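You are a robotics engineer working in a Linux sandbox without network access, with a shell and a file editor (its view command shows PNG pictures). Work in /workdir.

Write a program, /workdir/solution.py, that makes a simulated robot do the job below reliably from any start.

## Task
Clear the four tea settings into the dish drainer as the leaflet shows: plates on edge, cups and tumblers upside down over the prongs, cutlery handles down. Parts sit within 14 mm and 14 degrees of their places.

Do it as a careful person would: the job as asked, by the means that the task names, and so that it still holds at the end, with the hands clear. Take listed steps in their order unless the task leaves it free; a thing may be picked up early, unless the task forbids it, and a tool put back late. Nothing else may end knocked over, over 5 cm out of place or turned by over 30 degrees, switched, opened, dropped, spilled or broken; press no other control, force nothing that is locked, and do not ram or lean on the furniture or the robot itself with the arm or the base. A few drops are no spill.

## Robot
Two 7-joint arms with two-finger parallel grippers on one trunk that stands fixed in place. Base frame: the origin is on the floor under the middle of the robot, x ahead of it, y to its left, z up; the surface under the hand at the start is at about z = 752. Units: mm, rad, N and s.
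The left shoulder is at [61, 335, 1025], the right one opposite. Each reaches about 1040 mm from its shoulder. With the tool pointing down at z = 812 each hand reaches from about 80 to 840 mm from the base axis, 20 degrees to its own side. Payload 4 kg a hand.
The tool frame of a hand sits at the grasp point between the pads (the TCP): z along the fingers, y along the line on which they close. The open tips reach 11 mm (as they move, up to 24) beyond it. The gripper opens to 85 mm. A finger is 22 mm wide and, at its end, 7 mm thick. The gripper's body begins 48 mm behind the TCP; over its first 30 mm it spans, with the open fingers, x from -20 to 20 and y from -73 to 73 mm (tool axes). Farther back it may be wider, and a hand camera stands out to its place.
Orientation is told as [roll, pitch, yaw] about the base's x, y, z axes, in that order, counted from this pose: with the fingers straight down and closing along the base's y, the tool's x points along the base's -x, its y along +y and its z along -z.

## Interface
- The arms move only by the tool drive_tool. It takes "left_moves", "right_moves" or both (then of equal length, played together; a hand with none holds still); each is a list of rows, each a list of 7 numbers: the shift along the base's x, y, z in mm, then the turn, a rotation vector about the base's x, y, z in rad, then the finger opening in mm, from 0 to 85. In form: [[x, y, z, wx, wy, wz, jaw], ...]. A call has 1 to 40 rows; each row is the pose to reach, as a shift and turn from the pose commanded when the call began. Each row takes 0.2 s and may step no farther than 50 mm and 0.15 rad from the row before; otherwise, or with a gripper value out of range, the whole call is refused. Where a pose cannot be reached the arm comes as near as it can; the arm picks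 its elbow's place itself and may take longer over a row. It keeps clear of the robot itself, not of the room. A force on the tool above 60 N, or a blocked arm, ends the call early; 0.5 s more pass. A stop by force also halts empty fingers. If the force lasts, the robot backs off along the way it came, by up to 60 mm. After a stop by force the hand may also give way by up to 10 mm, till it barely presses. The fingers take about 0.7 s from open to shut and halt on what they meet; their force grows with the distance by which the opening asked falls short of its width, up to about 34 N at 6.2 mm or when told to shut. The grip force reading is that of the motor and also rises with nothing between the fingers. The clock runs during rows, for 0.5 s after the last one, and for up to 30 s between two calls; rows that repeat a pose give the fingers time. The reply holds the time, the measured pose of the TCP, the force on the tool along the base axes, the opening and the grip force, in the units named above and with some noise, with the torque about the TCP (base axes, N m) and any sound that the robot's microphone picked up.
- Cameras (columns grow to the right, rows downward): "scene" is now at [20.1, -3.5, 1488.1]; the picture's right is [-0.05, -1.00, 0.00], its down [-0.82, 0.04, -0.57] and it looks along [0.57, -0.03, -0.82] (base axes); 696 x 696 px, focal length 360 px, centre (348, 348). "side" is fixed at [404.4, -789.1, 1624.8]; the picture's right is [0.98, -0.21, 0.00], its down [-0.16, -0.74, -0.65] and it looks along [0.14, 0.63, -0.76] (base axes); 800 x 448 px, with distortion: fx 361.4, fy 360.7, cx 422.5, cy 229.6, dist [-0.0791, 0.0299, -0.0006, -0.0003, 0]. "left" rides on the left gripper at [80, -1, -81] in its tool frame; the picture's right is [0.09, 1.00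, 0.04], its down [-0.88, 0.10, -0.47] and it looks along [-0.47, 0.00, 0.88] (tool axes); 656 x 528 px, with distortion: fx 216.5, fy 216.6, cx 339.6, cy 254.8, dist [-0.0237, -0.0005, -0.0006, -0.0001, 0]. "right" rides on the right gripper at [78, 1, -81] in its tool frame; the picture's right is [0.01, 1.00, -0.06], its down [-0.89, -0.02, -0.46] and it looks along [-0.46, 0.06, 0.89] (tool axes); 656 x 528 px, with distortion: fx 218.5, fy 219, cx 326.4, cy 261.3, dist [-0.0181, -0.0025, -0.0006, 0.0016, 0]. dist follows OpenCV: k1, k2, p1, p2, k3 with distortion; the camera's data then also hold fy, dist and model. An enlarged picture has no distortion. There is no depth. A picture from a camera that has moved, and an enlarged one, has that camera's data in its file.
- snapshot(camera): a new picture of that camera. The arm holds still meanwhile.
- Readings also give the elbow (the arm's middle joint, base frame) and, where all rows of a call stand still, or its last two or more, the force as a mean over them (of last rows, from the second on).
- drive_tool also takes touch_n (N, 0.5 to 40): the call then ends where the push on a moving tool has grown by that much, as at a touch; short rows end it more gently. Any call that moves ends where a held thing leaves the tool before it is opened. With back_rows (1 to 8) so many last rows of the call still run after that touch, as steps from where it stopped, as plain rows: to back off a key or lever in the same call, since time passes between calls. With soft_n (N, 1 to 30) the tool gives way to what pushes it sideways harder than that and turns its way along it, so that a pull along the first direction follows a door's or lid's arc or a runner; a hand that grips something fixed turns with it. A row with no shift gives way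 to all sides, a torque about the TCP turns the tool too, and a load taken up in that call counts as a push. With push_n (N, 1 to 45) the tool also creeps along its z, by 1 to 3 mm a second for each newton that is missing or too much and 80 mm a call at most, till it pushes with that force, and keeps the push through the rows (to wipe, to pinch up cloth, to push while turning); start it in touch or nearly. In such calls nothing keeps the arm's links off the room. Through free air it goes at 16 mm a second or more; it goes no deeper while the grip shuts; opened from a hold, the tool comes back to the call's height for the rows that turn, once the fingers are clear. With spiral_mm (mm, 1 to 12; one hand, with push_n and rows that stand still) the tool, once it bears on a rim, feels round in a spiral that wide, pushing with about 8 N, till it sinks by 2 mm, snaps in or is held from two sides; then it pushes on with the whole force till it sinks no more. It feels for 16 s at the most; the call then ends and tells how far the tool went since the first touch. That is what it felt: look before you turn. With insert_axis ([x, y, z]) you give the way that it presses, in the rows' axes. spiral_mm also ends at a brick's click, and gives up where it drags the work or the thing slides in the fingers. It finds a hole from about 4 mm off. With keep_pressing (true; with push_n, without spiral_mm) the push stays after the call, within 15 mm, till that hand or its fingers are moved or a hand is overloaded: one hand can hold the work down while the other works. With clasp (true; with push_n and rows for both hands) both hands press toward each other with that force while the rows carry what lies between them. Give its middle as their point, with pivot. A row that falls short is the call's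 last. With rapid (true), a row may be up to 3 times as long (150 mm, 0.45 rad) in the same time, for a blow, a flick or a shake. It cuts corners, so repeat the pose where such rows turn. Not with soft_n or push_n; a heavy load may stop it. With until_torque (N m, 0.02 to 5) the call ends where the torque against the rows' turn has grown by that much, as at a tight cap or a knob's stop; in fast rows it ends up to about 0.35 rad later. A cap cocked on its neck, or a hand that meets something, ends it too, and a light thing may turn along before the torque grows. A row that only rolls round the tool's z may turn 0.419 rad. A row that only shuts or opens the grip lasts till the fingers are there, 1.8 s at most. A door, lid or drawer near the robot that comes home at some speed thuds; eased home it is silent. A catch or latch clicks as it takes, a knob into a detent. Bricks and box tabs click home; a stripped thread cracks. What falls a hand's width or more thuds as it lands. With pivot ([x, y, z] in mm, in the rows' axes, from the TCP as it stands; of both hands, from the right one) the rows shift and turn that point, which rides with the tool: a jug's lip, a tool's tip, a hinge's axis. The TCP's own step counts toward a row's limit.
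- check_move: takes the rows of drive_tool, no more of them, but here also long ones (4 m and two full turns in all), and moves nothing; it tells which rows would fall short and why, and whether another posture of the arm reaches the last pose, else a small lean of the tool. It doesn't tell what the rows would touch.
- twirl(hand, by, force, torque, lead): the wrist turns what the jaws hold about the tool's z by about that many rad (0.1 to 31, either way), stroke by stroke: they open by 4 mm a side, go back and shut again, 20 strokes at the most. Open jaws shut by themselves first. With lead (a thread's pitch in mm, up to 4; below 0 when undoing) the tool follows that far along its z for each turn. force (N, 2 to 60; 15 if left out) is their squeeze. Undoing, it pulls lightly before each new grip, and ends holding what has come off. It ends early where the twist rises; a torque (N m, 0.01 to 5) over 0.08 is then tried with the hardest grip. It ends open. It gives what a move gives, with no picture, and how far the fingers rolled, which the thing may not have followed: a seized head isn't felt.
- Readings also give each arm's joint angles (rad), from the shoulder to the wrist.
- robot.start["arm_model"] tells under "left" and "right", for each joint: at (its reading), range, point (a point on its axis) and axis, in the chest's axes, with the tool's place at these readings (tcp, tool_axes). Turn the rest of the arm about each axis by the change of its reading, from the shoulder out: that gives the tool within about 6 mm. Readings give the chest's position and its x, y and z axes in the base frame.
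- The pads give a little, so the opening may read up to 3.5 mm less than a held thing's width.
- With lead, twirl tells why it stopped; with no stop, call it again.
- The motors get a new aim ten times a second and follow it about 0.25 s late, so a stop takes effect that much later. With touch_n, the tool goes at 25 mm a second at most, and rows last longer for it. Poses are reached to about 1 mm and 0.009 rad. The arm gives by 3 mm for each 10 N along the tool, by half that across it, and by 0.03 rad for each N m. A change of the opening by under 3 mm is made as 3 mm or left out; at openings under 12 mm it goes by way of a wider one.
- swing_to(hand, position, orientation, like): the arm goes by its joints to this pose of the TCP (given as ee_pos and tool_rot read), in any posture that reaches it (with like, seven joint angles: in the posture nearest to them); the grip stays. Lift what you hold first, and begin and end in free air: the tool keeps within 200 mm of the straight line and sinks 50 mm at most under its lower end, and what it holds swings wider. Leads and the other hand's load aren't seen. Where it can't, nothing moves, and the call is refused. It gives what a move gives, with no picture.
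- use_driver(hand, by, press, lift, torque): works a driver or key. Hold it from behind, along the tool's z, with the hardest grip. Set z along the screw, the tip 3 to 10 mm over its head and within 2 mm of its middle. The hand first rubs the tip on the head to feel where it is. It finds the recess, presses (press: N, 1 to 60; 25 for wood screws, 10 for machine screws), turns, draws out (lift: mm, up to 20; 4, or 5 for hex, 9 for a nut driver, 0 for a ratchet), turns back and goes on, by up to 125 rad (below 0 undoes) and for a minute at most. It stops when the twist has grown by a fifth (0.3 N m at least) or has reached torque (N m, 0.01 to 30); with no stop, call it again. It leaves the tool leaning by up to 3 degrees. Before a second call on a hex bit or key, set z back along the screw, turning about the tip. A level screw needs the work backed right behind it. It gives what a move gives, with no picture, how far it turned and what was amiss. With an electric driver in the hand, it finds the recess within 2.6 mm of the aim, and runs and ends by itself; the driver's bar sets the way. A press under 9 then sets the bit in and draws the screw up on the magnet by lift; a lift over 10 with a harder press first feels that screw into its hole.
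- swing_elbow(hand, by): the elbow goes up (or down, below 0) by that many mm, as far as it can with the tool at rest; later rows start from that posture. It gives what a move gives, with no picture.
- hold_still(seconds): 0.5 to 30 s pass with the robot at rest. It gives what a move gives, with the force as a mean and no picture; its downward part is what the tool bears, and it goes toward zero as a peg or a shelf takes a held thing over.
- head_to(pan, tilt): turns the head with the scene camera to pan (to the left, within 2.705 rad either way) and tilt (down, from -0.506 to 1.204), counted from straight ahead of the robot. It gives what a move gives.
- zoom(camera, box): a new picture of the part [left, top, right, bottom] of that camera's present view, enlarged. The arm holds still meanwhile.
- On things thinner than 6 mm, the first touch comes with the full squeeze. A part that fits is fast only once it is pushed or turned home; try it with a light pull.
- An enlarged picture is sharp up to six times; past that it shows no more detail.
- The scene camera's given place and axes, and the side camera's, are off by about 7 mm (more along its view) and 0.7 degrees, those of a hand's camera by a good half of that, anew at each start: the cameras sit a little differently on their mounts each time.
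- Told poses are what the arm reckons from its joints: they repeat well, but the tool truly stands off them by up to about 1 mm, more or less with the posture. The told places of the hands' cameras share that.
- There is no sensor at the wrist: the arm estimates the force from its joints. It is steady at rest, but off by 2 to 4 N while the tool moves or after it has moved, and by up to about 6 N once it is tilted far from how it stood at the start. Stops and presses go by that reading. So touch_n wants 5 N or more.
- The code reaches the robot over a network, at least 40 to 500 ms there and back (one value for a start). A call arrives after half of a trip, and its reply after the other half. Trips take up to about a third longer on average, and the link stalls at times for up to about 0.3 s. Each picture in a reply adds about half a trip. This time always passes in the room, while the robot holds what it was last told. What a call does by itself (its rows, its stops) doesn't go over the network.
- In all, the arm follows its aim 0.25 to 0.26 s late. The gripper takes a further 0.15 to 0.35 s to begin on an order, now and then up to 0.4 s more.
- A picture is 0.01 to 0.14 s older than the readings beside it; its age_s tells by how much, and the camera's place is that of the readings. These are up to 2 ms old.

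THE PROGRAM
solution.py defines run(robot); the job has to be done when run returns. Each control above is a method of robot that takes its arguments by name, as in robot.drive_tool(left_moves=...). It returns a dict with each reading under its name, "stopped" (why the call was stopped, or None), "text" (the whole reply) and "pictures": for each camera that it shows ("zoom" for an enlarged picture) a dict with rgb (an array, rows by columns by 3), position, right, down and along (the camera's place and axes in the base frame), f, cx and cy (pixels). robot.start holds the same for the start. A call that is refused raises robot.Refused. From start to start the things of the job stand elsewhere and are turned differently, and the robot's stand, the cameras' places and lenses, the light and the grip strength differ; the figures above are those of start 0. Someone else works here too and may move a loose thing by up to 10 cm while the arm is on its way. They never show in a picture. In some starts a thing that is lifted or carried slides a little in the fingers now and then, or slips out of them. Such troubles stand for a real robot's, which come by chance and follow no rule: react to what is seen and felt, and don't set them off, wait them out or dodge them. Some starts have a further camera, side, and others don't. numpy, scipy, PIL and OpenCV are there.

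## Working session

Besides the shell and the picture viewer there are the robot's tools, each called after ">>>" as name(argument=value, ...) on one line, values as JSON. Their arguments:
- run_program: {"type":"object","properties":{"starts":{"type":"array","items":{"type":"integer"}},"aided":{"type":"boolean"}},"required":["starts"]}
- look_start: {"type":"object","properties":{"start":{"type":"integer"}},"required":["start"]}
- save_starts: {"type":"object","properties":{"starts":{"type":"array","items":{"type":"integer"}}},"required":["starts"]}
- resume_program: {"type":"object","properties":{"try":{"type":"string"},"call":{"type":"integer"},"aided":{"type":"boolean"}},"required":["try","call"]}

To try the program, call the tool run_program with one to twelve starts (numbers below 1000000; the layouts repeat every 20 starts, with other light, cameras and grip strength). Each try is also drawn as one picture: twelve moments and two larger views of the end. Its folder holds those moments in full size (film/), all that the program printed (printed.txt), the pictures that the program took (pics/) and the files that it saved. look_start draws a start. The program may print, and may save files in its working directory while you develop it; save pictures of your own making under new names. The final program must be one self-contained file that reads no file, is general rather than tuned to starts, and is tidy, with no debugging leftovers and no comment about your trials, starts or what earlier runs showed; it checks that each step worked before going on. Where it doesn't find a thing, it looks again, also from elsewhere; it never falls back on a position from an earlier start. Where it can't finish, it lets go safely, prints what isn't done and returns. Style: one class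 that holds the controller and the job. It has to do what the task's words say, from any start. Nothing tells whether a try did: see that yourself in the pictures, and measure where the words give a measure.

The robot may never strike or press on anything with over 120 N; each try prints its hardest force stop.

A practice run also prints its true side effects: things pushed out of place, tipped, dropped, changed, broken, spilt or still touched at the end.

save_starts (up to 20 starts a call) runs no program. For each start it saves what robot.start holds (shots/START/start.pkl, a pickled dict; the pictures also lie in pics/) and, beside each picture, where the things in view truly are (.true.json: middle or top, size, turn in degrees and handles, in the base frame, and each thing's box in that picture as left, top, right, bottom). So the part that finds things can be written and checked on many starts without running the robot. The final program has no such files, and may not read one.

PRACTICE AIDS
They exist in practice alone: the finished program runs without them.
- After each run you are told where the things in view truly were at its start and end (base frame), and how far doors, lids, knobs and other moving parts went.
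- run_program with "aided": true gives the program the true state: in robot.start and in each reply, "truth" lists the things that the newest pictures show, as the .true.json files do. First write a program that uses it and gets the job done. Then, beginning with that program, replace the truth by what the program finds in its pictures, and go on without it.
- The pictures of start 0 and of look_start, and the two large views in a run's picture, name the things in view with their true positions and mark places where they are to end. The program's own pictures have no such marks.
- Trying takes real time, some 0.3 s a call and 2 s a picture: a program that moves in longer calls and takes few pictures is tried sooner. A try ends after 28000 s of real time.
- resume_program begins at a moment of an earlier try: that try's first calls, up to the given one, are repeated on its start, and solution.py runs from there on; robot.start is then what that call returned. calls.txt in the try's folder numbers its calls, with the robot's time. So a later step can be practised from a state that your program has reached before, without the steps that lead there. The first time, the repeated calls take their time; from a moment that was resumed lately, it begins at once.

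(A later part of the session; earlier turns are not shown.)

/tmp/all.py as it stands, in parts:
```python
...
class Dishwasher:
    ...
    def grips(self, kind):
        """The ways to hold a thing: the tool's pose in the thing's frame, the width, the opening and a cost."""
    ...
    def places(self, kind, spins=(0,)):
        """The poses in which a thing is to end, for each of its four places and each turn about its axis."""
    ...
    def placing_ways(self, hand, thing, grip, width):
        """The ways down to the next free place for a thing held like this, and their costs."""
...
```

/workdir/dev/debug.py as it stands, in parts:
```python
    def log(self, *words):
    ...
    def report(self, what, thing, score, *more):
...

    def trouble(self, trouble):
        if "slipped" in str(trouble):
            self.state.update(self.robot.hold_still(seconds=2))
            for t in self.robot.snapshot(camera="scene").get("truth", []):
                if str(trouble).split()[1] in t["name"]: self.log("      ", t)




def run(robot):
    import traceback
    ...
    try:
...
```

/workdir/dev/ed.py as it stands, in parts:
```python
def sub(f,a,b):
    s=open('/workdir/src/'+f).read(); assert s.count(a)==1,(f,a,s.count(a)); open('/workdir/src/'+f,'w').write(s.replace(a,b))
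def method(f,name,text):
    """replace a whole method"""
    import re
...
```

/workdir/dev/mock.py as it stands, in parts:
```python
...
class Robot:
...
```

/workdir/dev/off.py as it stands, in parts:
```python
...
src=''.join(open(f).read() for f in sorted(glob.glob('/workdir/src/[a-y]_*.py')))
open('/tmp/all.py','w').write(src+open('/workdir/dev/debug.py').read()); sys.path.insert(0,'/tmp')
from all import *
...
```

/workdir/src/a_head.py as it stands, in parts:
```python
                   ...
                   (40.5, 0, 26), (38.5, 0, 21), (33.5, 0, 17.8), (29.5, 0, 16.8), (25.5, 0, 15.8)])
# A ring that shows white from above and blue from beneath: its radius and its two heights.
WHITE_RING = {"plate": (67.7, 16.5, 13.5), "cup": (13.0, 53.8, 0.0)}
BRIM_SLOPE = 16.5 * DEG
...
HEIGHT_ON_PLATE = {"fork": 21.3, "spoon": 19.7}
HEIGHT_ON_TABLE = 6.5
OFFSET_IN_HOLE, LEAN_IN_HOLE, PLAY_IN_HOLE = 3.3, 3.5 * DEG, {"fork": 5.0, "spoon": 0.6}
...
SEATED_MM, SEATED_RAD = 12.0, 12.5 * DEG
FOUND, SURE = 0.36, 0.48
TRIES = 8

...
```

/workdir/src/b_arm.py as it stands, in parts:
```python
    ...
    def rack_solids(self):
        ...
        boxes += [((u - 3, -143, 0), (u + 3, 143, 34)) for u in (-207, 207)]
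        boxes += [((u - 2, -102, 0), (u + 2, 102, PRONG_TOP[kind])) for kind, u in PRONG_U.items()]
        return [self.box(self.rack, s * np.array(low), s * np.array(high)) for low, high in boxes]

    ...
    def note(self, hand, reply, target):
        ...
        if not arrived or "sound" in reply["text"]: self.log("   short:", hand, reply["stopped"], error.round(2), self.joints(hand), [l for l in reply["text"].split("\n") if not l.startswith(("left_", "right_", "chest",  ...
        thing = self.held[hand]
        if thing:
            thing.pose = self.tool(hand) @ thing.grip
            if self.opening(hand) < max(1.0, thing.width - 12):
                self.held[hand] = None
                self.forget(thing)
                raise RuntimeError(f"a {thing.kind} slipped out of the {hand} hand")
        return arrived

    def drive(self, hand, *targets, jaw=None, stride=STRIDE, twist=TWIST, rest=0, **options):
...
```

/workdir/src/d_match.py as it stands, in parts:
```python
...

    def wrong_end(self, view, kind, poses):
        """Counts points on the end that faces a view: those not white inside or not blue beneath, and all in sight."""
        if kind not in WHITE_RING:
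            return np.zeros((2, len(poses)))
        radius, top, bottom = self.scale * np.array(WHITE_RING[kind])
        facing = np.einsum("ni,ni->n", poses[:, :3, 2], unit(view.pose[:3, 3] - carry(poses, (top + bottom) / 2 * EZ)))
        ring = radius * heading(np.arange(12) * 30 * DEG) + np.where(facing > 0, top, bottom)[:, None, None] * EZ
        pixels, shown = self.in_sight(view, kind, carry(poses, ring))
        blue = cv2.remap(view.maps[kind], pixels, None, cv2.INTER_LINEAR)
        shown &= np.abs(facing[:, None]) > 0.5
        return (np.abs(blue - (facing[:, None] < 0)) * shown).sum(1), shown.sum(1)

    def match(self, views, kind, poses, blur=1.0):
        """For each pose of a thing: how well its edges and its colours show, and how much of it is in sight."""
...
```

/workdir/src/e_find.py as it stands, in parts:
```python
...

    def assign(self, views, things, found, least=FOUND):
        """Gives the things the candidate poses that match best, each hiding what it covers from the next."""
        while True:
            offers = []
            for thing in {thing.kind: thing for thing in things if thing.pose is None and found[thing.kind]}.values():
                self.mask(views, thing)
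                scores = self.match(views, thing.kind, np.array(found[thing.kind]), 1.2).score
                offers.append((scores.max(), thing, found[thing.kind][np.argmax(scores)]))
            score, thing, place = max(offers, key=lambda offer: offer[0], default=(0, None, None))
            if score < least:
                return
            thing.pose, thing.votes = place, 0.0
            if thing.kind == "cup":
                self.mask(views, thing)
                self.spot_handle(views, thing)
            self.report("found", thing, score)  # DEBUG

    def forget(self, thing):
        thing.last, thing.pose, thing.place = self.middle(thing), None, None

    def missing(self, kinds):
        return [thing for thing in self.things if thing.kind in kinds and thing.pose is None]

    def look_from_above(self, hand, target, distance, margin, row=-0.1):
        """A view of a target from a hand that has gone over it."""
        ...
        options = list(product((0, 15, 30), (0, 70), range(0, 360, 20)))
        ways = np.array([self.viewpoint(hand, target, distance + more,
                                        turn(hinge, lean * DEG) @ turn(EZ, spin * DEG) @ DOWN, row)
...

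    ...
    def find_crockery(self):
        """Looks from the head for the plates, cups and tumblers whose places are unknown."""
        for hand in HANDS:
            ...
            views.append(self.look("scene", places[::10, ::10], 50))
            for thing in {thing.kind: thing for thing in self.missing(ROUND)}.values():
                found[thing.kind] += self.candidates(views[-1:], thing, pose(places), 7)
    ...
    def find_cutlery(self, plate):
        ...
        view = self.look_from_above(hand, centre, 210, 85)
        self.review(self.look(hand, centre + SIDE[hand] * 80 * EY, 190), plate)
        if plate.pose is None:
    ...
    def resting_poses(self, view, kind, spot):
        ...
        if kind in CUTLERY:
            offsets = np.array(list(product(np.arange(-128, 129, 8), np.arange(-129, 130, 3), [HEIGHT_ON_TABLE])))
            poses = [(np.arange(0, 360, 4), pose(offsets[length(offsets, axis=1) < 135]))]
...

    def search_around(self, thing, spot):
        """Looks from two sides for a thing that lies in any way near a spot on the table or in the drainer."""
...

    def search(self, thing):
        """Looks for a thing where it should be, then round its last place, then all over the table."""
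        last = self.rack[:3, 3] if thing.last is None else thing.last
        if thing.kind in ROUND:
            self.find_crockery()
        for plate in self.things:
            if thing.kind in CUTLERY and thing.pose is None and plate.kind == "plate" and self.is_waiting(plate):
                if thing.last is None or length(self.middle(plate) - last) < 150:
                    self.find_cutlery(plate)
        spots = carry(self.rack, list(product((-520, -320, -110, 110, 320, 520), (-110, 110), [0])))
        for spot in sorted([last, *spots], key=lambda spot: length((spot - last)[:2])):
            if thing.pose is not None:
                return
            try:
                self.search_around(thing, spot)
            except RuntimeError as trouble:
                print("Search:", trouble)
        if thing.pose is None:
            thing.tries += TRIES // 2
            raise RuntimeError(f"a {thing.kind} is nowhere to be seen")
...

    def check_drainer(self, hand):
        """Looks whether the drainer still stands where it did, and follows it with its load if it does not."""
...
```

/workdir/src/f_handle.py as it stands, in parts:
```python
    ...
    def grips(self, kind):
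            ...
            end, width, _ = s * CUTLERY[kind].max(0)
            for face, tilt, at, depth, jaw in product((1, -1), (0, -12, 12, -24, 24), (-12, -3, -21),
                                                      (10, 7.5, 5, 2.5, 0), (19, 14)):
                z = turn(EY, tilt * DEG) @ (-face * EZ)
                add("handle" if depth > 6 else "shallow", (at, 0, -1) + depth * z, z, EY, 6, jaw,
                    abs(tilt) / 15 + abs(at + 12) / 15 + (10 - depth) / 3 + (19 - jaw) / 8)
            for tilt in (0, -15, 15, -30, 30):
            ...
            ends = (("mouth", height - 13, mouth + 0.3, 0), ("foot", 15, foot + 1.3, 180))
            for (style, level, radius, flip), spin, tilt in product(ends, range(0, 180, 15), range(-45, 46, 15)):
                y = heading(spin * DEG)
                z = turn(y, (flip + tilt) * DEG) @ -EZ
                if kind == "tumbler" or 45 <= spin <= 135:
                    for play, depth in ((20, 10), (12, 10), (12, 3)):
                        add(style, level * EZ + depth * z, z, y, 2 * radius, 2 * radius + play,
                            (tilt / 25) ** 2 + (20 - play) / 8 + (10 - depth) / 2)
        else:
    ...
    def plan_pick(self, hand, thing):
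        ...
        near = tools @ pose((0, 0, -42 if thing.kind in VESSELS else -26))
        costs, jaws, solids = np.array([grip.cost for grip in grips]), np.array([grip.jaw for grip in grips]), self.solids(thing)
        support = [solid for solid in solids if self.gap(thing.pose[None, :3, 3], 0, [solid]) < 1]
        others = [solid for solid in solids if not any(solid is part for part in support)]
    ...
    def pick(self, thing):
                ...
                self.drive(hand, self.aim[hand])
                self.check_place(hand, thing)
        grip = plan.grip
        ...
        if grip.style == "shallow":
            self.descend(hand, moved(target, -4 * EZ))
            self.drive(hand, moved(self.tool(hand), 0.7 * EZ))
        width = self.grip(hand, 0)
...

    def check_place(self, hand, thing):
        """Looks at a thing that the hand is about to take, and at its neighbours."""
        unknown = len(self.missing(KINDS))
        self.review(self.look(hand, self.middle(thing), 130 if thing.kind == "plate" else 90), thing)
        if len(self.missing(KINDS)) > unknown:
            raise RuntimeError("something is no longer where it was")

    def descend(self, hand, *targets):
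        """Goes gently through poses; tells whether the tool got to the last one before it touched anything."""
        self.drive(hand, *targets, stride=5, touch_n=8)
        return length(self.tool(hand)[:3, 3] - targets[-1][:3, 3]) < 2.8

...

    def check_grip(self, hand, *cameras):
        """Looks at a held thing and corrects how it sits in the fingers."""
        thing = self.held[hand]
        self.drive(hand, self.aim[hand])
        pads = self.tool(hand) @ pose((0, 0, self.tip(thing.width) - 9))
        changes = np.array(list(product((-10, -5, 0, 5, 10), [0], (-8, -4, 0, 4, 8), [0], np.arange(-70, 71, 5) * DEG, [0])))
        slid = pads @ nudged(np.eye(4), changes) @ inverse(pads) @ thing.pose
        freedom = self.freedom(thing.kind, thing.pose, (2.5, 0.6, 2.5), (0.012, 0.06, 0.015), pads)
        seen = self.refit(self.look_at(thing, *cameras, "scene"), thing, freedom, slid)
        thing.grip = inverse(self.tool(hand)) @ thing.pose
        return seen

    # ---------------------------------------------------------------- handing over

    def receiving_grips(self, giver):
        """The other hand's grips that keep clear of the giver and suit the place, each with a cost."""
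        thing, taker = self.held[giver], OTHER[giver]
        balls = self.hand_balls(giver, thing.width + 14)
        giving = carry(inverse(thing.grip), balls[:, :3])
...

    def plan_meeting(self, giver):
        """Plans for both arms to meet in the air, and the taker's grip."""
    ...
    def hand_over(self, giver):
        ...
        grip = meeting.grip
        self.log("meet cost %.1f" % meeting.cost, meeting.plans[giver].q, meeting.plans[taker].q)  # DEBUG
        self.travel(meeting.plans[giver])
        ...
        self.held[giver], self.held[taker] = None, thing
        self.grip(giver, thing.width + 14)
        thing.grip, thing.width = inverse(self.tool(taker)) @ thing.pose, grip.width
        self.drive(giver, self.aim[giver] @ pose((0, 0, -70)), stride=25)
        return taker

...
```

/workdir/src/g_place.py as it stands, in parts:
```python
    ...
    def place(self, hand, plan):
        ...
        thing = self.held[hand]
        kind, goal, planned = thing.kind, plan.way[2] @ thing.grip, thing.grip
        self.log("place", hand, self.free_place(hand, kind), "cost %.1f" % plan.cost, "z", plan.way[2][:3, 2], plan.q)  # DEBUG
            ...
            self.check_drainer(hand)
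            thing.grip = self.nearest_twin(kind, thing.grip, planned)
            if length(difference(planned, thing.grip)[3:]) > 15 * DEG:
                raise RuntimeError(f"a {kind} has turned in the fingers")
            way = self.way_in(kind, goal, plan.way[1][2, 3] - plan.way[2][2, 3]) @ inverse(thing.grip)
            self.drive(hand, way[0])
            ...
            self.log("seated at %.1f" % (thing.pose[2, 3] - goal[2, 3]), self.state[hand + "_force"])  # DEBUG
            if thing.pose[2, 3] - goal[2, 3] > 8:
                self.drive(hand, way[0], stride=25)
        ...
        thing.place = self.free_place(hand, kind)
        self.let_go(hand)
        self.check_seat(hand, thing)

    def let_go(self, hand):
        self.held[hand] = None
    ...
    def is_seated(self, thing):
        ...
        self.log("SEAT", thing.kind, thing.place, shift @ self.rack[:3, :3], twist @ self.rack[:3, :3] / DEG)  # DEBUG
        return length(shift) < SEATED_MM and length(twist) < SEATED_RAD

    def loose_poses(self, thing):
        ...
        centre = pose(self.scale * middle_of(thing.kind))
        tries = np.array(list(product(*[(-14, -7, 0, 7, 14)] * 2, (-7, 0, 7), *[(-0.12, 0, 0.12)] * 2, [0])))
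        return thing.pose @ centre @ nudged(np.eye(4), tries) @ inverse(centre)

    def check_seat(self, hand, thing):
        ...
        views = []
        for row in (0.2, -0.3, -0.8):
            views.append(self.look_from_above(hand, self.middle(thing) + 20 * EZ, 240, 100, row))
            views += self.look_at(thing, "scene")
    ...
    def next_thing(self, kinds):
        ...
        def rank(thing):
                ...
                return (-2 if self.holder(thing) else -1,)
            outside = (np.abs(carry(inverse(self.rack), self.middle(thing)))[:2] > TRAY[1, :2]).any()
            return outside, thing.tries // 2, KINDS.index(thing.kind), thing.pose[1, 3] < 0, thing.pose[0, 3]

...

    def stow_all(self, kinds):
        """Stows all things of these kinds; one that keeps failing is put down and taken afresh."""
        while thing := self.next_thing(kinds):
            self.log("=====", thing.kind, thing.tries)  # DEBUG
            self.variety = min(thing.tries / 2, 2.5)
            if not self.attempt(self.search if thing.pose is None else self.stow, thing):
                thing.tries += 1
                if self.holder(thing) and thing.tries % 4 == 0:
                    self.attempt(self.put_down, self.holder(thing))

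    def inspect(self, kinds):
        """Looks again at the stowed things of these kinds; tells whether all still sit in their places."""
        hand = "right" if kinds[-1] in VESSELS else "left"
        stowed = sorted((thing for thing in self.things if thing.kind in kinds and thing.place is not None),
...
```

```bash
cd /workdir/dev; python3 - <<'E'
from ed import *
# ---- head
sub('a_head.py','''# A ring that shows white from above and blue from beneath: its radius and its two heights.
WHITE_RING = {"plate": (67.7, 16.5, 13.5), "cup": (13.0, 53.8, 0.0)}''','''# A ring that shows white from above and blue from beneath: radius, both heights, least sine of the view's slope.
WHITE_RING = {"plate": (67.7, 16.5, 13.5, 0.5), "cup": (13.0, 53.8, 0.0, 0.25)}''')
sub('a_head.py','TRIES = 8','TRIES = 15')
sub('a_head.py','''FOUND, SURE = 0.36, 0.48''','''FOUND, SURE, CERTAIN = 0.36, 0.48, 0.65
SIGHTS = ((0.0, -0.5), (0.55, 0.0), (-0.55, 0.0))''')
method('d_match.py','wrong_end','''
    def wrong_end(self, view, kind, poses):
        """Counts the points of a thing's white ring that show the colour of its other end, and all those in sight."""
        if kind not in WHITE_RING:
            return np.zeros((2, len(poses)))
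        radius, top, bottom, least = WHITE_RING[kind]
        slope = np.einsum("ni,ni->n", poses[:, :3, 2], unit(view.pose[:3, 3] - carry(poses, (top + bottom) / 2 * EZ)))
        ring = radius * heading(np.arange(12) * 30 * DEG) + np.where(slope > 0, top, bottom)[:, None, None] * EZ
        pixels, shown = self.in_sight(view, kind, carry(poses, self.scale * ring))
        blue = cv2.remap(view.maps[kind], pixels, None, cv2.INTER_LINEAR)
        shown &= np.abs(slope[:, None]) > least
        return (np.abs(blue - (slope[:, None] < 0)) * shown).sum(1), shown.sum(1)
''')
sub('a_head.py','"cup": (13.0, 53.8, 0.0, 0.25)','"cup": (13.0, 53.8, 0.0, 0.35)')
# ---- arm
sub('b_arm.py','''        boxes += [((u - 2, -102, 0), (u + 2, 102, PRONG_TOP[kind])) for kind, u in PRONG_U.items()]''',
'''        boxes += [((u - 2, v - 2, 0), (u + 2, v + 2, PRONG_TOP[kind])) for kind, u in PRONG_U.items() for v in PRONG_V]''')
sub('b_arm.py','''        thing = self.held[hand]
        if thing:
            thing.pose = self.tool(hand) @ thing.grip
            if self.opening(hand) < max(1.0, thing.width - 12):
                self.held[hand] = None
                self.forget(thing)
                raise RuntimeError(f"a {thing.kind} slipped out of the {hand} hand")
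        return arrived
''','''        if "left the tool" in (reply["stopped"] or ""):
            self.state.update(self.robot.hold_still(seconds=2.0))
        self.check_hold()
        return arrived

    def check_hold(self):
        """Moves the held things along with the hands, and gives up one on which the fingers have shut."""
        for hand, thing in self.held.items():
            if thing:
                thing.pose = self.tool(hand) @ thing.grip
                if self.opening(hand) < max(1.0, thing.width - 12):
                    self.held[hand] = None
                    self.forget(thing)
                    raise RuntimeError(f"a {thing.kind} slipped out of the {hand} hand")
''')
# ---- see
method('c_see.py','viewpoint','''
    def viewpoint(self, hand, target, distance, rotation, sight=(0.0, -0.1)):
        """The tool pose with this rotation from which the hand's camera shows the target so far right and down."""
        return pose(target - rotation @ carry(self.mount[hand], distance * np.r_[sight, 1]), rotation)
''')
# ---- find
method('e_find.py','look_from_above','''
    def look_from_above(self, hand, target, distance, margin, sight=(0.0, -0.1)):
        """A view of a target from a hand that has gone over it."""
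        hinge = np.cross(target - self.arm[hand].points[0], EZ)
        options = list(product((0, 15, 30, 45), (0, 70), range(0, 360, 20)))
        ways = np.array([self.viewpoint(hand, target, distance + more,
                                        turn(hinge, lean * DEG) @ turn(EZ, spin * DEG) @ DOWN, sight)
                         for lean, more, spin in options])
        free = self.hand_gap(hand, ways, 85, self.solids()) > 35
        plan = self.choose(hand, ways[:, None], np.where(free, np.array(options) @ [0.06, 0.03, 0], np.inf))
        if not plan:
            raise RuntimeError(f"the {hand} hand can't get over the place to be looked at")
        self.jaw[hand] = 85.0
        self.travel(plan)
        self.drive(hand, self.aim[hand], rest=3)
        return self.look(hand, target, margin)
''')
method('e_find.py','assign','''
    def assign(self, views, things, found, least=FOUND):
        """Gives the things the free candidate poses that match best, each hiding what it covers from the next."""
        while True:
            offers = []
            for thing in {thing.kind: thing for thing in things if thing.pose is None and found[thing.kind]}.values():
                self.mask(views, thing)
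                poses = np.array(found[thing.kind])
                room = self.gap(carry(poses, self.scale * middle_of(thing.kind)[None]), 0, self.solids())
                scores = self.match(views, thing.kind, poses, 1.2).score * (room > 12 * (thing.kind in VESSELS))
                offers.append((scores.max(), thing, poses[np.argmax(scores)]))
            score, thing, place = max(offers, key=lambda offer: offer[0], default=(0, None, None))
            if score < least:
                return
            thing.pose, thing.votes = place, 0.0
            if thing.kind == "cup":
                self.spot_handle(views, thing)
            self.report("found", thing, score)  # DEBUG
''')
method('e_find.py','review','''
    def review(self, views, target):
        """Corrects the places of the target and of the things in good view near it; forgets those that are gone."""
        near = [thing for thing in self.things if self.is_waiting(thing) and thing is not target
                and length(self.middle(thing) - views[0].pose[:3, 3]) < (380 if thing.kind in ROUND else 330)]
        for thing in near + [target] * (target.pose is not None):
            self.mask(views, thing)
            if thing is target or self.match(views, thing.kind, thing.pose[None]).shown[0] > 0.7:
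                spin = 0.05 * (thing.kind in CUTLERY or abs(thing.pose[2, 2]) < 0.9)
                if not self.refit(views, thing, self.freedom(thing.kind, thing.pose, (5, 5, 0), (0, 0, spin))):
                    self.forget(thing)
''')
sub('e_find.py','self.review(self.look(hand, centre + SIDE[hand] * 80 * EY, 190), plate)','self.review([self.look(hand, centre + SIDE[hand] * 80 * EY, 190)], plate)')
method('e_find.py','search_around','''
    def flipped(self, kind, poses):
        centre = pose(self.scale * middle_of(kind))
        return poses @ centre @ pose(rotation=turn(EX, np.pi)) @ inverse(centre)

    def settle(self, views, kind, rough):
        """The poses, either way up and at any height and tilt, that fit a rough one from the first view best."""
        centre, sight = pose(self.scale * middle_of(kind)), unit(views[0].pose[:3, 3] - rough[:3, 3])
        tilts = np.array(list(product(np.arange(-16, 17, 4), *[np.arange(-4, 5) * 0.13] * 2, [0])))
        tried = nudged(rough @ centre, np.c_[tilts[:, :1] * sight, tilts[:, 1:]]) @ inverse(centre)
        for poses in (tried, self.flipped(kind, tried)):
            seeds = poses[np.argsort(-self.match(views, kind, poses, 2.0).score)[:4]]
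            turns = (0.2 if kind in CUTLERY else 0.08, 0.08, 0.05 * (kind in CUTLERY))
            yield self.fit(views, kind, seeds, self.freedom(kind, seeds[0], (4, 4, 4), turns, seeds[0] @ centre), 2)

    def search_around(self, thing, spot, least):
        """Looks from three sides for a thing that lies in any way near a spot on the table or in the drainer."""
        kind, hand, spot = thing.kind, self.nearer_hand(spot), np.r_[spot[:2], self.table]
        views = [self.look_from_above(hand, spot + 20 * EZ, 240, 160, sight) for sight in SIGHTS]
        self.log("SEARCH", kind, self.things.index(thing) if 0 else [t is thing for t in self.things].index(True), self.nview, spot)  # DEBUG
        self.review(views, thing)
        found = []
        for level in (0, 30, 65):
            self.mask(views, thing)
            for rough in self.candidates(views[:1], thing, self.resting_poses(views[0], kind, spot + level * EZ), 8):
                found += self.settle(views, kind, rough)
            self.assign(views, [thing], {kind: found}, CERTAIN)
            if thing.pose is not None:
                return
        self.assign(views, [thing], {kind: found}, least)
''')
method('e_find.py','search','''
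    def search(self, thing):
        """Looks for a thing round its last place, then where such things stand, then all over the table."""
        if thing.last is not None:
            self.attempt(self.search_around, thing, thing.last, SURE)
        if thing.pose is None and thing.kind in ROUND and thing.last is None:
            self.find_crockery()
        for plate in self.things:
            if thing.pose is None and thing.last is None and plate.kind == "plate" and self.is_waiting(plate):
                self.find_cutlery(plate)
        spots = carry(self.rack, list(product((-520, -320, -110, 110, 320, 520), (-80, 120, 300), [0])))
        spots = [spot for spot in spots if self.gap(spot[None] + 30 * EZ, 0, self.furniture) > 60]
        for spot in sorted(spots, key=lambda spot: length(spot - (0 if thing.last is None else thing.last))):
            if thing.pose is None:
                self.attempt(self.search_around, thing, spot, (SURE + CERTAIN) / 2)
        if thing.pose is None:
            thing.tries += TRIES // 2
            raise RuntimeError(f"a {thing.kind} is nowhere to be seen")
''')
sub('a_head.py','HEIGHT_ON_TABLE = 6.5','HEIGHT_ASTRAY = 15.0')
sub('e_find.py','[HEIGHT_ON_TABLE]','[HEIGHT_ASTRAY]')
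sub('e_find.py','''    def missing(self, kinds):
        return [thing for thing in self.things if thing.kind in kinds and thing.pose is None]
''','''    def unseen(self, kinds):
        return [thing for thing in self.things if thing.kind in kinds and thing.pose is None and thing.last is None]
''')
s=open('../src/e_find.py').read().replace('self.missing(','self.unseen(').replace('whose places are unknown','that have not been seen yet'); open('../src/e_find.py','w').write(s)
sub('e_find.py','''    def check_drainer(''','''    def is_in_drainer(self, thing):
        return bool(np.all(np.abs(carry(inverse(self.rack), self.middle(thing)))[:2] < self.scale * TRAY[1, :2]))

    def check_drainer(''')
# ---- handle
sub('f_handle.py','''            for face, tilt, at, depth, jaw in product((1, -1), (0, -12, 12, -24, 24), (-12, -3, -21),
                                                      (10, 7.5, 5, 2.5, 0), (19, 14)):
                z = turn(EY, tilt * DEG) @ (-face * EZ)
                add("handle" if depth > 6 else "shallow", (at, 0, -1) + depth * z, z, EY, 6, jaw,
                    abs(tilt) / 15 + abs(at + 12) / 15 + (10 - depth) / 3 + (19 - jaw) / 8)''',
'''            for face, tilt, at, depth, jaw in product((1, -1), (0, -12, 12, -24, 24), (-12, -3, -21, 6, -33, -45),
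                                                      (10, 7.5, 5, 2, -1), (19, 14)):
                z = turn(EY, tilt * DEG) @ (-face * EZ)
                spine = np.array([at, 0, np.interp(at, *CUTLERY[kind].T[::2]) - 0.5 * face])
                add("handle" if depth > 6 else "shallow", spine + depth * z, z, EY, 6, jaw,
                    abs(tilt) / 20 + abs(at + 12) / 15 + (10 - depth) / 3 + (19 - jaw) / 8)''')
sub('f_handle.py','''            for (style, level, radius, flip), spin, tilt in product(ends, range(0, 180, 15), range(-45, 46, 15)):
                y = heading(spin * DEG)
                z = turn(y, (flip + tilt) * DEG) @ -EZ
                if kind == "tumbler" or 45 <= spin <= 135:
                    for play, depth in ((20, 10), (12, 10), (12, 3)):
                        add(style, level * EZ + depth * z, z, y, 2 * radius, 2 * radius + play,
                            (tilt / 25) ** 2 + (20 - play) / 8 + (10 - depth) / 2)''',
'''            for (style, level, radius, flip), spin, tilt in product(ends, range(0, 180, 15), range(-90, 91, 15)):
                y = heading(spin * DEG)
                z = turn(y, (flip + tilt) * DEG) @ -EZ
                if (kind == "tumbler" or 45 <= spin <= 135) and (style == "mouth" or abs(tilt) <= 45):
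                    for play, depth in ((20, 10), (12, 10), (7, 5)):
                        add(style, level * EZ + depth * z, z, y, 2 * radius, 2 * radius + play,
                            min((tilt / 25) ** 2, 3) + (20 - play) / 8 + (10 - depth) / 2)''')
sub('f_handle.py','''        costs, jaws, solids = np.array([grip.cost for grip in grips]), np.array([grip.jaw for grip in grips]), self.solids(thing)
''','''        costs = [grip.cost for grip in grips] + 2 * np.arccos(np.maximum(-1, tools[:, 2, 2]) * -1) ** 2
        jaws, solids = np.array([grip.jaw for grip in grips]), self.solids(thing)
''')
sub('f_handle.py','2 * np.arccos(np.maximum(-1, tools[:, 2, 2]) * -1) ** 2','4 * (1 + tools[:, 2, 2]) * (thing.kind != "plate")')
sub('f_handle.py','''            self.descend(hand, moved(target, -4 * EZ))
''','''            self.drive(hand, moved(target, -7 * EZ), stride=2, touch_n=7)
''')
method('f_handle.py','check_place','''
    def check_place(self, hand, thing):
        """Looks at a thing that the hand is about to take, and at its neighbours."""
        known = [other for other in self.things if other.pose is not None]
        cameras = [hand] + ["scene"] * self.is_in_drainer(thing)
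        self.review([self.look(camera, self.middle(thing), 130 if thing.kind == "plate" else 90)
                     for camera in cameras], thing)
        for other in known:
            if other.pose is None:
                raise RuntimeError(f"a {other.kind} is no longer where it was")
''')
method('f_handle.py','check_grip','''
    def check_grip(self, hand, *cameras):
        """Looks at a held thing and corrects how it sits in the fingers; a large turn spoils the plan made for it."""
        thing = self.held[hand]
        self.drive(hand, self.aim[hand])
        kind, expected = thing.kind, thing.pose
        pads = self.tool(hand) @ pose((0, 0, self.tip(thing.width) - 9))
        changes = product(range(-10, 11, 5), [0], range(-8, 13, 4), (-0.08, 0, 0.08), np.arange(-14, 15) * 5 * DEG, [0])
        slid = pads @ nudged(np.eye(4), np.array(list(changes))) @ inverse(pads) @ expected
        if thing.last is not None and kind != "plate":
            slid = np.r_[slid, self.flipped(kind, slid)]
        freedom = self.freedom(kind, expected, (2.5, 0.6, 2.5), (0.016, 0.06, 0.015), pads)
        self.refit(self.look_at(thing, *cameras, "scene"), thing, freedom, slid)
        thing.pose = self.nearest_twin(kind, thing.pose, expected)
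        thing.grip = inverse(self.tool(hand)) @ thing.pose
        if length(difference(expected, thing.pose)[3:]) > 15 * DEG:
            raise RuntimeError(f"a {kind} has turned in the fingers")
''')
method('f_handle.py','plan_meeting','''
    def meeting_at(self, spot, giver, grip, placing):
        """The best way for both hands to meet over a spot, as low as they can, with the taker in this grip."""
        thing, taker = self.held[giver], OTHER[giver]
        giving, back = inverse(thing.grip), pose((0, 0, -70))
        tools = {giver: np.array([giving, giving @ back]), taker: np.array([grip.tool @ back, grip.tool])}
        across = SIDE[giver] * (grip.tool[:3, 2] - giving[:3, 2])
        centre = pose(self.scale * middle_of(thing.kind), axes(across, giving[:3, 1]))
        yaw, tilt, roll = np.transpose(list(product((0, -25 * SIDE[giver]), (0, -25, 25), range(0, 360, 30)))) * DEG
        poses = pose(spot + 150 * EZ, turn(EZ, yaw) @ turn(EX, tilt) @ turn(EY, roll) @ axes(EY, EX)) @ inverse(centre)
        solids, low = self.solids(), np.ones(len(poses), bool)
        for rise in (0, 40, 40, 35, 35):
            poses[low, 2, 3] += rise
            gaps = [self.hand_gap(hand, poses[low, None] @ tools[hand], 70, solids).min(1) for hand in HANDS]
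            low[low] = np.min(gaps + [self.gap(poses[low, None, :3, 3], 60, solids)], 0) < 35
        poses, postures = poses[~low], {}
        sideways = np.abs((poses @ giving)[:, :3, 1] @ unit(spot + 200 * EZ - self.lens["scene"]["position"]))
        costs = placing.cost + (poses[:, 2, 3] - spot[2] - 150) / 70
        costs += 8 * np.maximum(0, 0.5 - sideways) * (thing.kind in CUTLERY)
        for hand in HANDS:
            postures[hand], more = self.best_postures(hand, poses[:, None] @ tools[hand], 1.0)
            costs += more
        costs += 0.6 * np.abs(postures[taker] - placing.q).max(1)
        return [Record(cost=costs[k], grip=grip,
                       plans={hand: Record(hand=hand, way=poses[k] @ tools[hand], q=postures[hand][k]) for hand in HANDS})
                for k in np.argsort(costs)[:1] if np.isfinite(costs[k])]

    def plan_meeting(self, giver):
        """Plans a hand-over, beside the drainer if that can be: what falls between its pegs can't be got out."""
        offers, meetings = self.receiving_grips(giver), []
        for order, (u, v) in enumerate(((335, 30), (320, -60), (250, -60), (0, -60))):
            spot = carry(self.rack, (-SIDE[giver] * u, v, 0))
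            meetings += [meeting for offer in offers for meeting in self.meeting_at(spot, giver, *offer)]
            if any(meeting.cost < 7 + 2 * order for meeting in meetings):
                break
        if not meetings:
            raise RuntimeError(f"a {self.held[giver].kind} can't be passed to the other hand")
        return min(meetings, key=lambda meeting: meeting.cost + self.variety * self.random.random())
''')
sub('f_handle.py','''self.log("meet cost %.1f" % meeting.cost, ''','''self.log("meet cost %.1f" % meeting.cost, carry(inverse(self.rack), meeting.plans[taker].way[1][:3, 3]).round(), ''')
# ---- place
sub('g_place.py','''            thing.grip = self.nearest_twin(kind, thing.grip, planned)
            if length(difference(planned, thing.grip)[3:]) > 15 * DEG:
                raise RuntimeError(f"a {kind} has turned in the fingers")
''','')
sub('g_place.py','kind, goal, planned = thing.kind, plan.way[2] @ thing.grip, thing.grip','kind, goal = thing.kind, plan.way[2] @ thing.grip')
sub('g_place.py','goal[2, 3] > 8:','goal[2, 3] > 14:')
sub('g_place.py','''        self.let_go(hand)
        self.check_seat(hand, thing)''','''        self.let_go(hand)
        if kind in ROUND:
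            thing.pose = goal
        self.check_seat(hand, thing)''')
sub('g_place.py','''        return length(shift) < SEATED_MM and length(twist) < SEATED_RAD''','''        trust = (1, 1, ROLL_TRUST.get(thing.kind, 1))
        return length(shift) < SEATED_MM and length(twist * trust) < SEATED_RAD''')
sub('a_head.py','''FOUND, SURE, CERTAIN''','''# Pictures tell the roll of a slim, shiny piece only roughly, so it counts for less.
ROLL_TRUST = {"fork": 0.6, "spoon": 0.4}
FOUND, SURE, CERTAIN''')
sub('g_place.py','''        tries = np.array(list(product(*[(-14, -7, 0, 7, 14)] * 2, (-7, 0, 7), *[(-0.12, 0, 0.12)] * 2, [0])))
''','''        play = (-14, -7, 0, 7, 14)
        shifts = ([0], [0], play) if thing.kind == "plate" else (play, play, [0])
        tries = np.array(list(product(*shifts, *[np.arange(-3, 4) * 0.08] * 2, [0])))
''')
sub('g_place.py','''        for row in (0.2, -0.3, -0.8):
            views.append(self.look_from_above(hand, self.middle(thing) + 20 * EZ, 240, 100, row))''','''        for sight in ((0.0, 0.2), *SIGHTS[1:]):
            views.append(self.look_from_above(hand, self.middle(thing) + 20 * EZ, 240, 100, sight))''')
sub('g_place.py','''            outside = (np.abs(carry(inverse(self.rack), self.middle(thing)))[:2] > TRAY[1, :2]).any()
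            return outside, thing.tries // 2,''','''            return not self.is_in_drainer(thing), thing.tries // 3,''')
method('g_place.py','stow_all','''
    def stow_all(self, kinds):
        """Stows all things of these kinds; one that keeps failing in the hand is put down and taken afresh."""
        failures = 0
        while thing := self.next_thing(kinds):
            self.log("=====", thing.kind, thing.tries)  # DEBUG
            self.variety = np.clip(thing.tries / 2 - 0.5, 0, 2.5)
            worked = self.attempt(self.search if thing.pose is None else self.stow, thing)
            thing.tries += not worked
            failures = failures + 1 if self.holder(thing) else 0
            if failures > 2 or (failures and thing.tries >= TRIES):
                self.attempt(self.put_down, self.holder(thing))
''')
E
cat > drops.py <<'E'


class Dropper:
    """Practice only: lets go of carried things at random moments."""
    def __init__(s, robot):
        s.r = robot; s.left = None; s.was = None
        s.rng = np.random.default_rng(int(robot.start["pictures"]["scene"]["rgb"].sum()))
    def __getattr__(s, k): return getattr(s.r, k)
    def arm(s):
        t = s.d.held["left"] or s.d.held["right"]
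        if t is not None and s.was is None:
            p = CHANCE[t.kind] * (1 if t.tries == 0 else 0.25)
            s.left = int(s.rng.integers(4, 45)) + 9 * (t.kind == "plate") if s.rng.random() < p else None
        if t is None: s.left = None
        s.was = t
    def shut(s, h):
        s.left = None; s.was = None
        r = s.r.drive_tool(**{h + "_moves": [[0.] * 6 + [min(85, s.d.held[h].width + 12)]] * 2 + [[0.] * 7]})
        s.d.log("DROP", s.d.held[h].kind, carry(inverse(s.d.rack), r[h + "_ee_pos"]).round())
        return dict(r, stopped="the held thing left the tool")
    def drive_tool(s, **k):
        s.arm(); h = "left" if "left_moves" in k else "right"; rows = k[h + "_moves"]
        if s.left is not None and s.d.held[h] and "touch_n" not in k:
            if s.left < len(rows):
                rows = [r[:6] + [r[6] if i < s.left else min(85, s.d.held[h].width + 12)] for i, r in enumerate(rows[:s.left + 3])]
                s.r.drive_tool(**{h + "_moves": rows}); return s.shut(h)
            s.left -= len(rows)
        return s.r.drive_tool(**k)
    def swing_to(s, **k):
        s.arm(); r = s.r.swing_to(**k); h = k["hand"]
        if s.left is not None and s.d.held[h] and not r["stopped"]:
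            s.left -= 15
            if s.left < 0: return s.shut(h)
        return r


CHANCE = dict(spoon=.5, fork=.5, plate=.15, cup=.5, tumbler=.4)


def run(robot):
    import traceback
    r = Dropper(robot); d = r.d = Dishwasher(r)
    try:
        d.clear_table()
    except Exception:
        d.log(traceback.format_exc()); print(traceback.format_exc()[-600:])
E
python3 - <<'E'
s=open('debug.py').read()
a=s.index('    def trouble'); b=s.index('def run(')
s=s[:a]+'''    def trouble(self, trouble):
        if self.state["clock"] > 3300: raise ValueError("practice time is up")


_print = print
def print(*a, **k):
    if a[0] != "Trouble:": _print(*a, **k)


'''+s[b:]
open('debug.py','w').write(s)
E
export OMP_NUM_THREADS=1 OPENBLAS_NUM_THREADS=1; time python3 -W ignore mock.py 0 10 1; grep -h "meet" /tmp/mock{0,7,8}.txt | cut -c1-50 | awk '{printf "%s ", $0; if(NR%4==0) print ""}' | sed 's/meet cost//g; s/  */ /g'
```

```text
0 [556. -52.] placed 0/19 clock 35 swing 4 calls 18 cpu 2 st recent call last):
  File "/workdir/dev/mock.py", line 53, in one
    try: d.clear_table()
         ~~~~~~~~~~~~~^^
  File "/tmp/all.py", line 1674, in clear_table
    self.stow_all(step)
    ~~~~~~~~~~~~~^^^^^^
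  File "/tmp/all.py", line 1656, in stow_all
    worked = self.attempt(self.search if thing.pose is None else self.stow, thing)
  File "/tmp/all.py", line 1636, in attempt
    self.log("TROUBLE", trouble); self.trouble(trouble)  # DEBUG
                                  ~~~~~~~~~~~~^^^^^^^^^
  File "/workdir/dev/mock.py", line 38, in trouble
    def trouble(s,e): raise Exception(str(e))
                      ^^^^^^^^^^^^^^^^^^^^^^^
Exception: the place for a spoon is out of reach

1 [505.   3.] placed 0/20 clock 33 swing 0 calls 18 cpu 3 st recent call last):
  File "/workdir/dev/mock.py", line 53, in one
    try: d.clear_table()
         ~~~~~~~~~~~~~^^
  File "/tmp/all.py", line 1674, in clear_table
    self.stow_all(step)
    ~~~~~~~~~~~~~^^^^^^
  File "/tmp/all.py", line 1656, in stow_all
    worked = self.attempt(self.search if thing.pose is None else self.stow, thing)
  File "/tmp/all.py", line 1636, in attempt
    self.log("TROUBLE", trouble); self.trouble(trouble)  # DEBUG
                                  ~~~~~~~~~~~~^^^^^^^^^
  File "/workdir/dev/mock.py", line 38, in trouble
    def trouble(s,e): raise Exception(str(e))
                      ^^^^^^^^^^^^^^^^^^^^^^^
Exception: the place for a spoon is out of reach

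2 [546. -58.] placed 0/19 clock 42 swing 0 calls 19 cpu 3 st recent call last):
  File "/workdir/dev/mock.py", line 53, in one
    try: d.clear_table()
         ~~~~~~~~~~~~~^^
  File "/tmp/all.py", line 1674, in clear_table
    self.stow_all(step)
    ~~~~~~~~~~~~~^^^^^^
  File "/tmp/all.py", line 1656, in stow_all
    worked = self.attempt(self.search if thing.pose is None else self.stow, thing)
  File "/tmp/all.py", line 1636, in attempt
    self.log("TROUBLE", trouble); self.trouble(trouble)  # DEBUG
                                  ~~~~~~~~~~~~^^^^^^^^^
  File "/workdir/dev/mock.py", line 38, in trouble
    def trouble(s,e): raise Exception(str(e))
                      ^^^^^^^^^^^^^^^^^^^^^^^
Exception: the place for a spoon is out of reach

3 [600. -10.] placed 0/20 clock 43 swing 0 calls 19 cpu 3 st recent call last):
  File "/workdir/dev/mock.py", line 53, in one
    try: d.clear_table()
         ~~~~~~~~~~~~~^^
  File "/tmp/all.py", line 1674, in clear_table
    self.stow_all(step)
    ~~~~~~~~~~~~~^^^^^^
  File "/tmp/all.py", line 1656, in stow_all
    worked = self.attempt(self.search if thing.pose is None else self.stow, thing)
  File "/tmp/all.py", line 1636, in attempt
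    self.log("TROUBLE", trouble); self.trouble(trouble)  # DEBUG
                                  ~~~~~~~~~~~~^^^^^^^^^
  File "/workdir/dev/mock.py", line 38, in trouble
    def trouble(s,e): raise Exception(str(e))
                      ^^^^^^^^^^^^^^^^^^^^^^^
Exception: the place for a spoon is out of reach

4 [544.   9.] placed 0/20 clock 42 swing 0 calls 19 cpu 3 st recent call last):
  File "/workdir/dev/mock.py", line 53, in one
    try: d.clear_table()
         ~~~~~~~~~~~~~^^
  File "/tmp/all.py", line 1674, in clear_table
    self.stow_all(step)
    ~~~~~~~~~~~~~^^^^^^
  File "/tmp/all.py", line 1656, in stow_all
    worked = self.attempt(self.search if thing.pose is None else self.stow, thing)
  File "/tmp/all.py", line 1636, in attempt
    self.log("TROUBLE", trouble); self.trouble(trouble)  # DEBUG
                                  ~~~~~~~~~~~~^^^^^^^^^
  File "/workdir/dev/mock.py", line 38, in trouble
    def trouble(s,e): raise Exception(str(e))
                      ^^^^^^^^^^^^^^^^^^^^^^^
Exception: the place for a spoon is out of reach

5 [542.  35.] placed 0/20 clock 33 swing 0 calls 18 cpu 3 st recent call last):
  File "/workdir/dev/mock.py", line 53, in one
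    try: d.clear_table()
         ~~~~~~~~~~~~~^^
  File "/tmp/all.py", line 1674, in clear_table
    self.stow_all(step)
    ~~~~~~~~~~~~~^^^^^^
  File "/tmp/all.py", line 1656, in stow_all
    worked = self.attempt(self.search if thing.pose is None else self.stow, thing)
  File "/tmp/all.py", line 1636, in attempt
    self.log("TROUBLE", trouble); self.trouble(trouble)  # DEBUG
                                  ~~~~~~~~~~~~^^^^^^^^^
  File "/workdir/dev/mock.py", line 38, in trouble
    def trouble(s,e): raise Exception(str(e))
                      ^^^^^^^^^^^^^^^^^^^^^^^
Exception: the place for a spoon is out of reach

6 [515. -94.] placed 0/20 clock 39 swing 9 calls 18 cpu 3 st recent call last):
  File "/workdir/dev/mock.py", line 53, in one
    try: d.clear_table()
         ~~~~~~~~~~~~~^^
  File "/tmp/all.py", line 1674, in clear_table
    self.stow_all(step)
    ~~~~~~~~~~~~~^^^^^^
  File "/tmp/all.py", line 1656, in stow_all
    worked = self.attempt(self.search if thing.pose is None else self.stow, thing)
  File "/tmp/all.py", line 1636, in attempt
    self.log("TROUBLE", trouble); self.trouble(trouble)  # DEBUG
                                  ~~~~~~~~~~~~^^^^^^^^^
  File "/workdir/dev/mock.py", line 38, in trouble
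    def trouble(s,e): raise Exception(str(e))
                      ^^^^^^^^^^^^^^^^^^^^^^^
Exception: the place for a spoon is out of reach

7 [657. -59.] placed 0/20 clock 35 swing 2 calls 18 cpu 3 st recent call last):
  File "/workdir/dev/mock.py", line 53, in one
    try: d.clear_table()
         ~~~~~~~~~~~~~^^
  File "/tmp/all.py", line 1674, in clear_table
    self.stow_all(step)
    ~~~~~~~~~~~~~^^^^^^
  File "/tmp/all.py", line 1656, in stow_all
    worked = self.attempt(self.search if thing.pose is None else self.stow, thing)
  File "/tmp/all.py", line 1636, in attempt
    self.log("TROUBLE", trouble); self.trouble(trouble)  # DEBUG
                                  ~~~~~~~~~~~~^^^^^^^^^
  File "/workdir/dev/mock.py", line 38, in trouble
    def trouble(s,e): raise Exception(str(e))
                      ^^^^^^^^^^^^^^^^^^^^^^^
Exception: the place for a spoon is out of reach

8 [589.  90.] placed 0/20 clock 38 swing 4 calls 18 cpu 3 st recent call last):
  File "/workdir/dev/mock.py", line 53, in one
    try: d.clear_table()
         ~~~~~~~~~~~~~^^
  File "/tmp/all.py", line 1674, in clear_table
    self.stow_all(step)
    ~~~~~~~~~~~~~^^^^^^
  File "/tmp/all.py", line 1656, in stow_all
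    worked = self.attempt(self.search if thing.pose is None else self.stow, thing)
  File "/tmp/all.py", line 1636, in attempt
    self.log("TROUBLE", trouble); self.trouble(trouble)  # DEBUG
                                  ~~~~~~~~~~~~^^^^^^^^^
  File "/workdir/dev/mock.py", line 38, in trouble
    def trouble(s,e): raise Exception(str(e))
                      ^^^^^^^^^^^^^^^^^^^^^^^
Exception: the place for a spoon is out of reach

9 [477. -73.] placed 0/20 clock 32 swing 0 calls 18 cpu 3 st recent call last):
  File "/workdir/dev/mock.py", line 53, in one
    try: d.clear_table()
         ~~~~~~~~~~~~~^^
  File "/tmp/all.py", line 1674, in clear_table
    self.stow_all(step)
    ~~~~~~~~~~~~~^^^^^^
  File "/tmp/all.py", line 1656, in stow_all
    worked = self.attempt(self.search if thing.pose is None else self.stow, thing)
  File "/tmp/all.py", line 1636, in attempt
    self.log("TROUBLE", trouble); self.trouble(trouble)  # DEBUG
                                  ~~~~~~~~~~~~^^^^^^^^^
  File "/workdir/dev/mock.py", line 38, in trouble
    def trouble(s,e): raise Exception(str(e))
                      ^^^^^^^^^^^^^^^^^^^^^^^
Exception: the place for a spoon is out of reach

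18 3.7 [-301. 34. 188.] [-0.6 1. -0 17 4.3 [-299. 12. 184.] [-0.8 1.1 -0 19 4.3 [-286. 27. 170.] [-0.8 1. -1 
real	0m13.604s
user	0m26.366s
sys	0m0.153s
```

```bash
cd /workdir/dev; python3 - <<'E'
from ed import *
sub('f_handle.py','''        self.grip(giver, thing.width + 14)
        thing.grip, thing.width = inverse(self.tool(taker)) @ thing.pose, grip.width
''','''        thing.grip, thing.width = inverse(self.tool(taker)) @ thing.pose, grip.width
        self.grip(giver, self.opening(giver) + 14)
''')
E
export OMP_NUM_THREADS=1 OPENBLAS_NUM_THREADS=1; time python3 -W ignore mock.py 0 10; grep -h "meet" /tmp/mock{0,7,8}.txt | sed 's/.*cost//; s/\].*/]/' | awk '{printf "%s ", $0; if(NR%8==0) print ""}' | sed 's/  */ /g; s/\. / /g'
```

```text
0 [556. -52.] placed 19/19 clock 862 swing 84 calls 430 cpu 48 
1 [505.   3.] placed 20/20 clock 953 swing 65 calls 459 cpu 54 
2 [546. -58.] placed 19/19 clock 877 swing 56 calls 432 cpu 48 
3 [600. -10.] placed 20/20 clock 946 swing 66 calls 458 cpu 55 
4 [544.   9.] placed 20/20 clock 923 swing 45 calls 459 cpu 54 
5 [542.  35.] placed 20/20 clock 928 swing 42 calls 459 cpu 55 
6 [515. -94.] placed 20/20 clock 939 swing 71 calls 460 cpu 59 
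7 [657. -59.] placed 15/20 clock 704 swing 42 calls 340 cpu 34 Exception: a cup can't be passed to the other hand
8 [589.  90.] placed 20/20 clock 942 swing 84 calls 459 cpu 58 
All four settings are in the drainer.
All four settings are in the drainer.
All four settings are in the drainer.
All four settings are in the drainer.
All four settings are in the drainer.
All four settings are in the drainer.
All four settings are in the drainer.
All four settings are in the drainer.
All four settings are in the drainer.
9 [477. -73.] placed 20/20 clock 938 swing 83 calls 457 cpu 60 
 3.7 [-301 34 188.] 3.5 [-303 34 189.] 3.6 [288 24 170.] 3.6 [319 -19 153.] 4.1 [-292 35 191.] 2.9 [-292 35 191.] 3.8 [292 25 191.] 4.4 [-315 32 239.] 
 4.6 [-313 33 265.] 4.7 [-313 33 265.] 6.0 [298 -63 230.] 5.5 [-301 34 265.] 6.8 [301 26 230.] 6.7 [301 26 230.] 4.5 [302 21 151.] 4.3 [-299 12 184.] 
 5.4 [-295 14 180.] 5.7 [301 9 184.] 3.8 [315 -18 153.] 4.4 [-277 32 169.] 4.5 [-289 32 189.] 6.0 [315 -27 190.] 4.3 [315 -27 190.] 4.3 [-315 31 275.] 
 6.3 [297 -61 190.] 6.8 [297 -61 190.] 4.3 [-286 27 170.] 4.2 [-288 27 173.] 3.4 [286 33 170.] 3.8 [300 32 189.] 4.5 [-279 27 173.] 3.8 [-279 27 173.] 
 3.6 [277 33 169.] 4.0 [291 33 192.] 7.3 [-297 -61 265.] 6.6 [-314 26 273.] 4.9 [312 31 265.] 4.6 [314 31 275.] 7.1 [-285 -61 266.] 7.5 [-288 -61 315.] 
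 4.4 [300 32 265.] 3.8 [300 28 232.] 
real	4m30.275s
user	8m43.367s
sys	0m0.296s
```

```bash
cd /workdir/dev; cat > t16.py <<'E'
from mock import *
for x,y,yaw in ((657,-59,-92),(665,-100,-81),(665,-100,-99),(600,-100,-90)):
    r=Robot(7); d=M(r); r.d=d; d.lines=[]; d.rack=pose((x,y,755),turn(EZ,yaw*DEG)); d.table=755; d.scale=.99; d.find_leaflet()
    for k,t in enumerate(d.things[:12]): t.place=k%4; t.pose=d.places(t.kind)[k%4,0]
    for kind,base in (('cup',12),('tumbler',16)):
      row=[]
      for n in range(4):
        T=d.things[base:base+4]
        for k,t in enumerate(T): t.place,t.pose=(3-k,d.places(kind)[3-k,0]) if k<n else (None,None)
        th=T[n]; ok=[]; reach=0
        for g in d.grips(kind):
            if g.style=='foot' and g.jaw>g.width+15 and (kind=='cup' or abs(g.tool[1,1])>.99):
                w,c=d.placing_ways('left',th,inverse(g.tool),g.width); q,cc=d.best_postures('left',w,0)
                reach+=np.isfinite(cc).sum(); ok+=list((c+cc+g.cost)[np.isfinite(c+cc)])
        row.append('%d:%d/%d %.1f'%(3-n,len(ok),reach,min(ok,default=99)))
      T[3].place,T[3].pose=0,d.places(kind)[0,0]
      print(x,y,kind,row)
E
export OMP_NUM_THREADS=1 OPENBLAS_NUM_THREADS=1; python3 -W ignore t16.py
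```

```text
657 -59 cup ['3:32/36 1.1', '2:4/26 1.6', '1:2/14 4.8', '0:0/6 99.0']
657 -59 tumbler ['3:250/320 0.0', '2:94/188 0.5', '1:18/128 2.0', '0:4/72 4.9']
665 -100 cup ['3:21/25 2.5', '2:2/18 4.8', '1:2/12 7.1', '0:0/6 99.0']
665 -100 tumbler ['3:124/188 0.5', '2:60/144 1.7', '1:8/88 5.2', '0:2/56 7.3']
665 -100 cup ['3:27/30 1.1', '2:4/18 4.7', '1:2/10 4.8', '0:0/4 99.0']
665 -100 tumbler ['3:234/292 0.5', '2:84/164 0.5', '1:16/92 2.0', '0:4/56 4.9']
600 -100 cup ['3:32/36 1.1', '2:4/28 1.2', '1:2/16 4.8', '0:0/10 99.0']
600 -100 tumbler ['3:246/326 0.0', '2:100/204 0.5', '1:24/148 2.0', '0:8/88 4.9']
```

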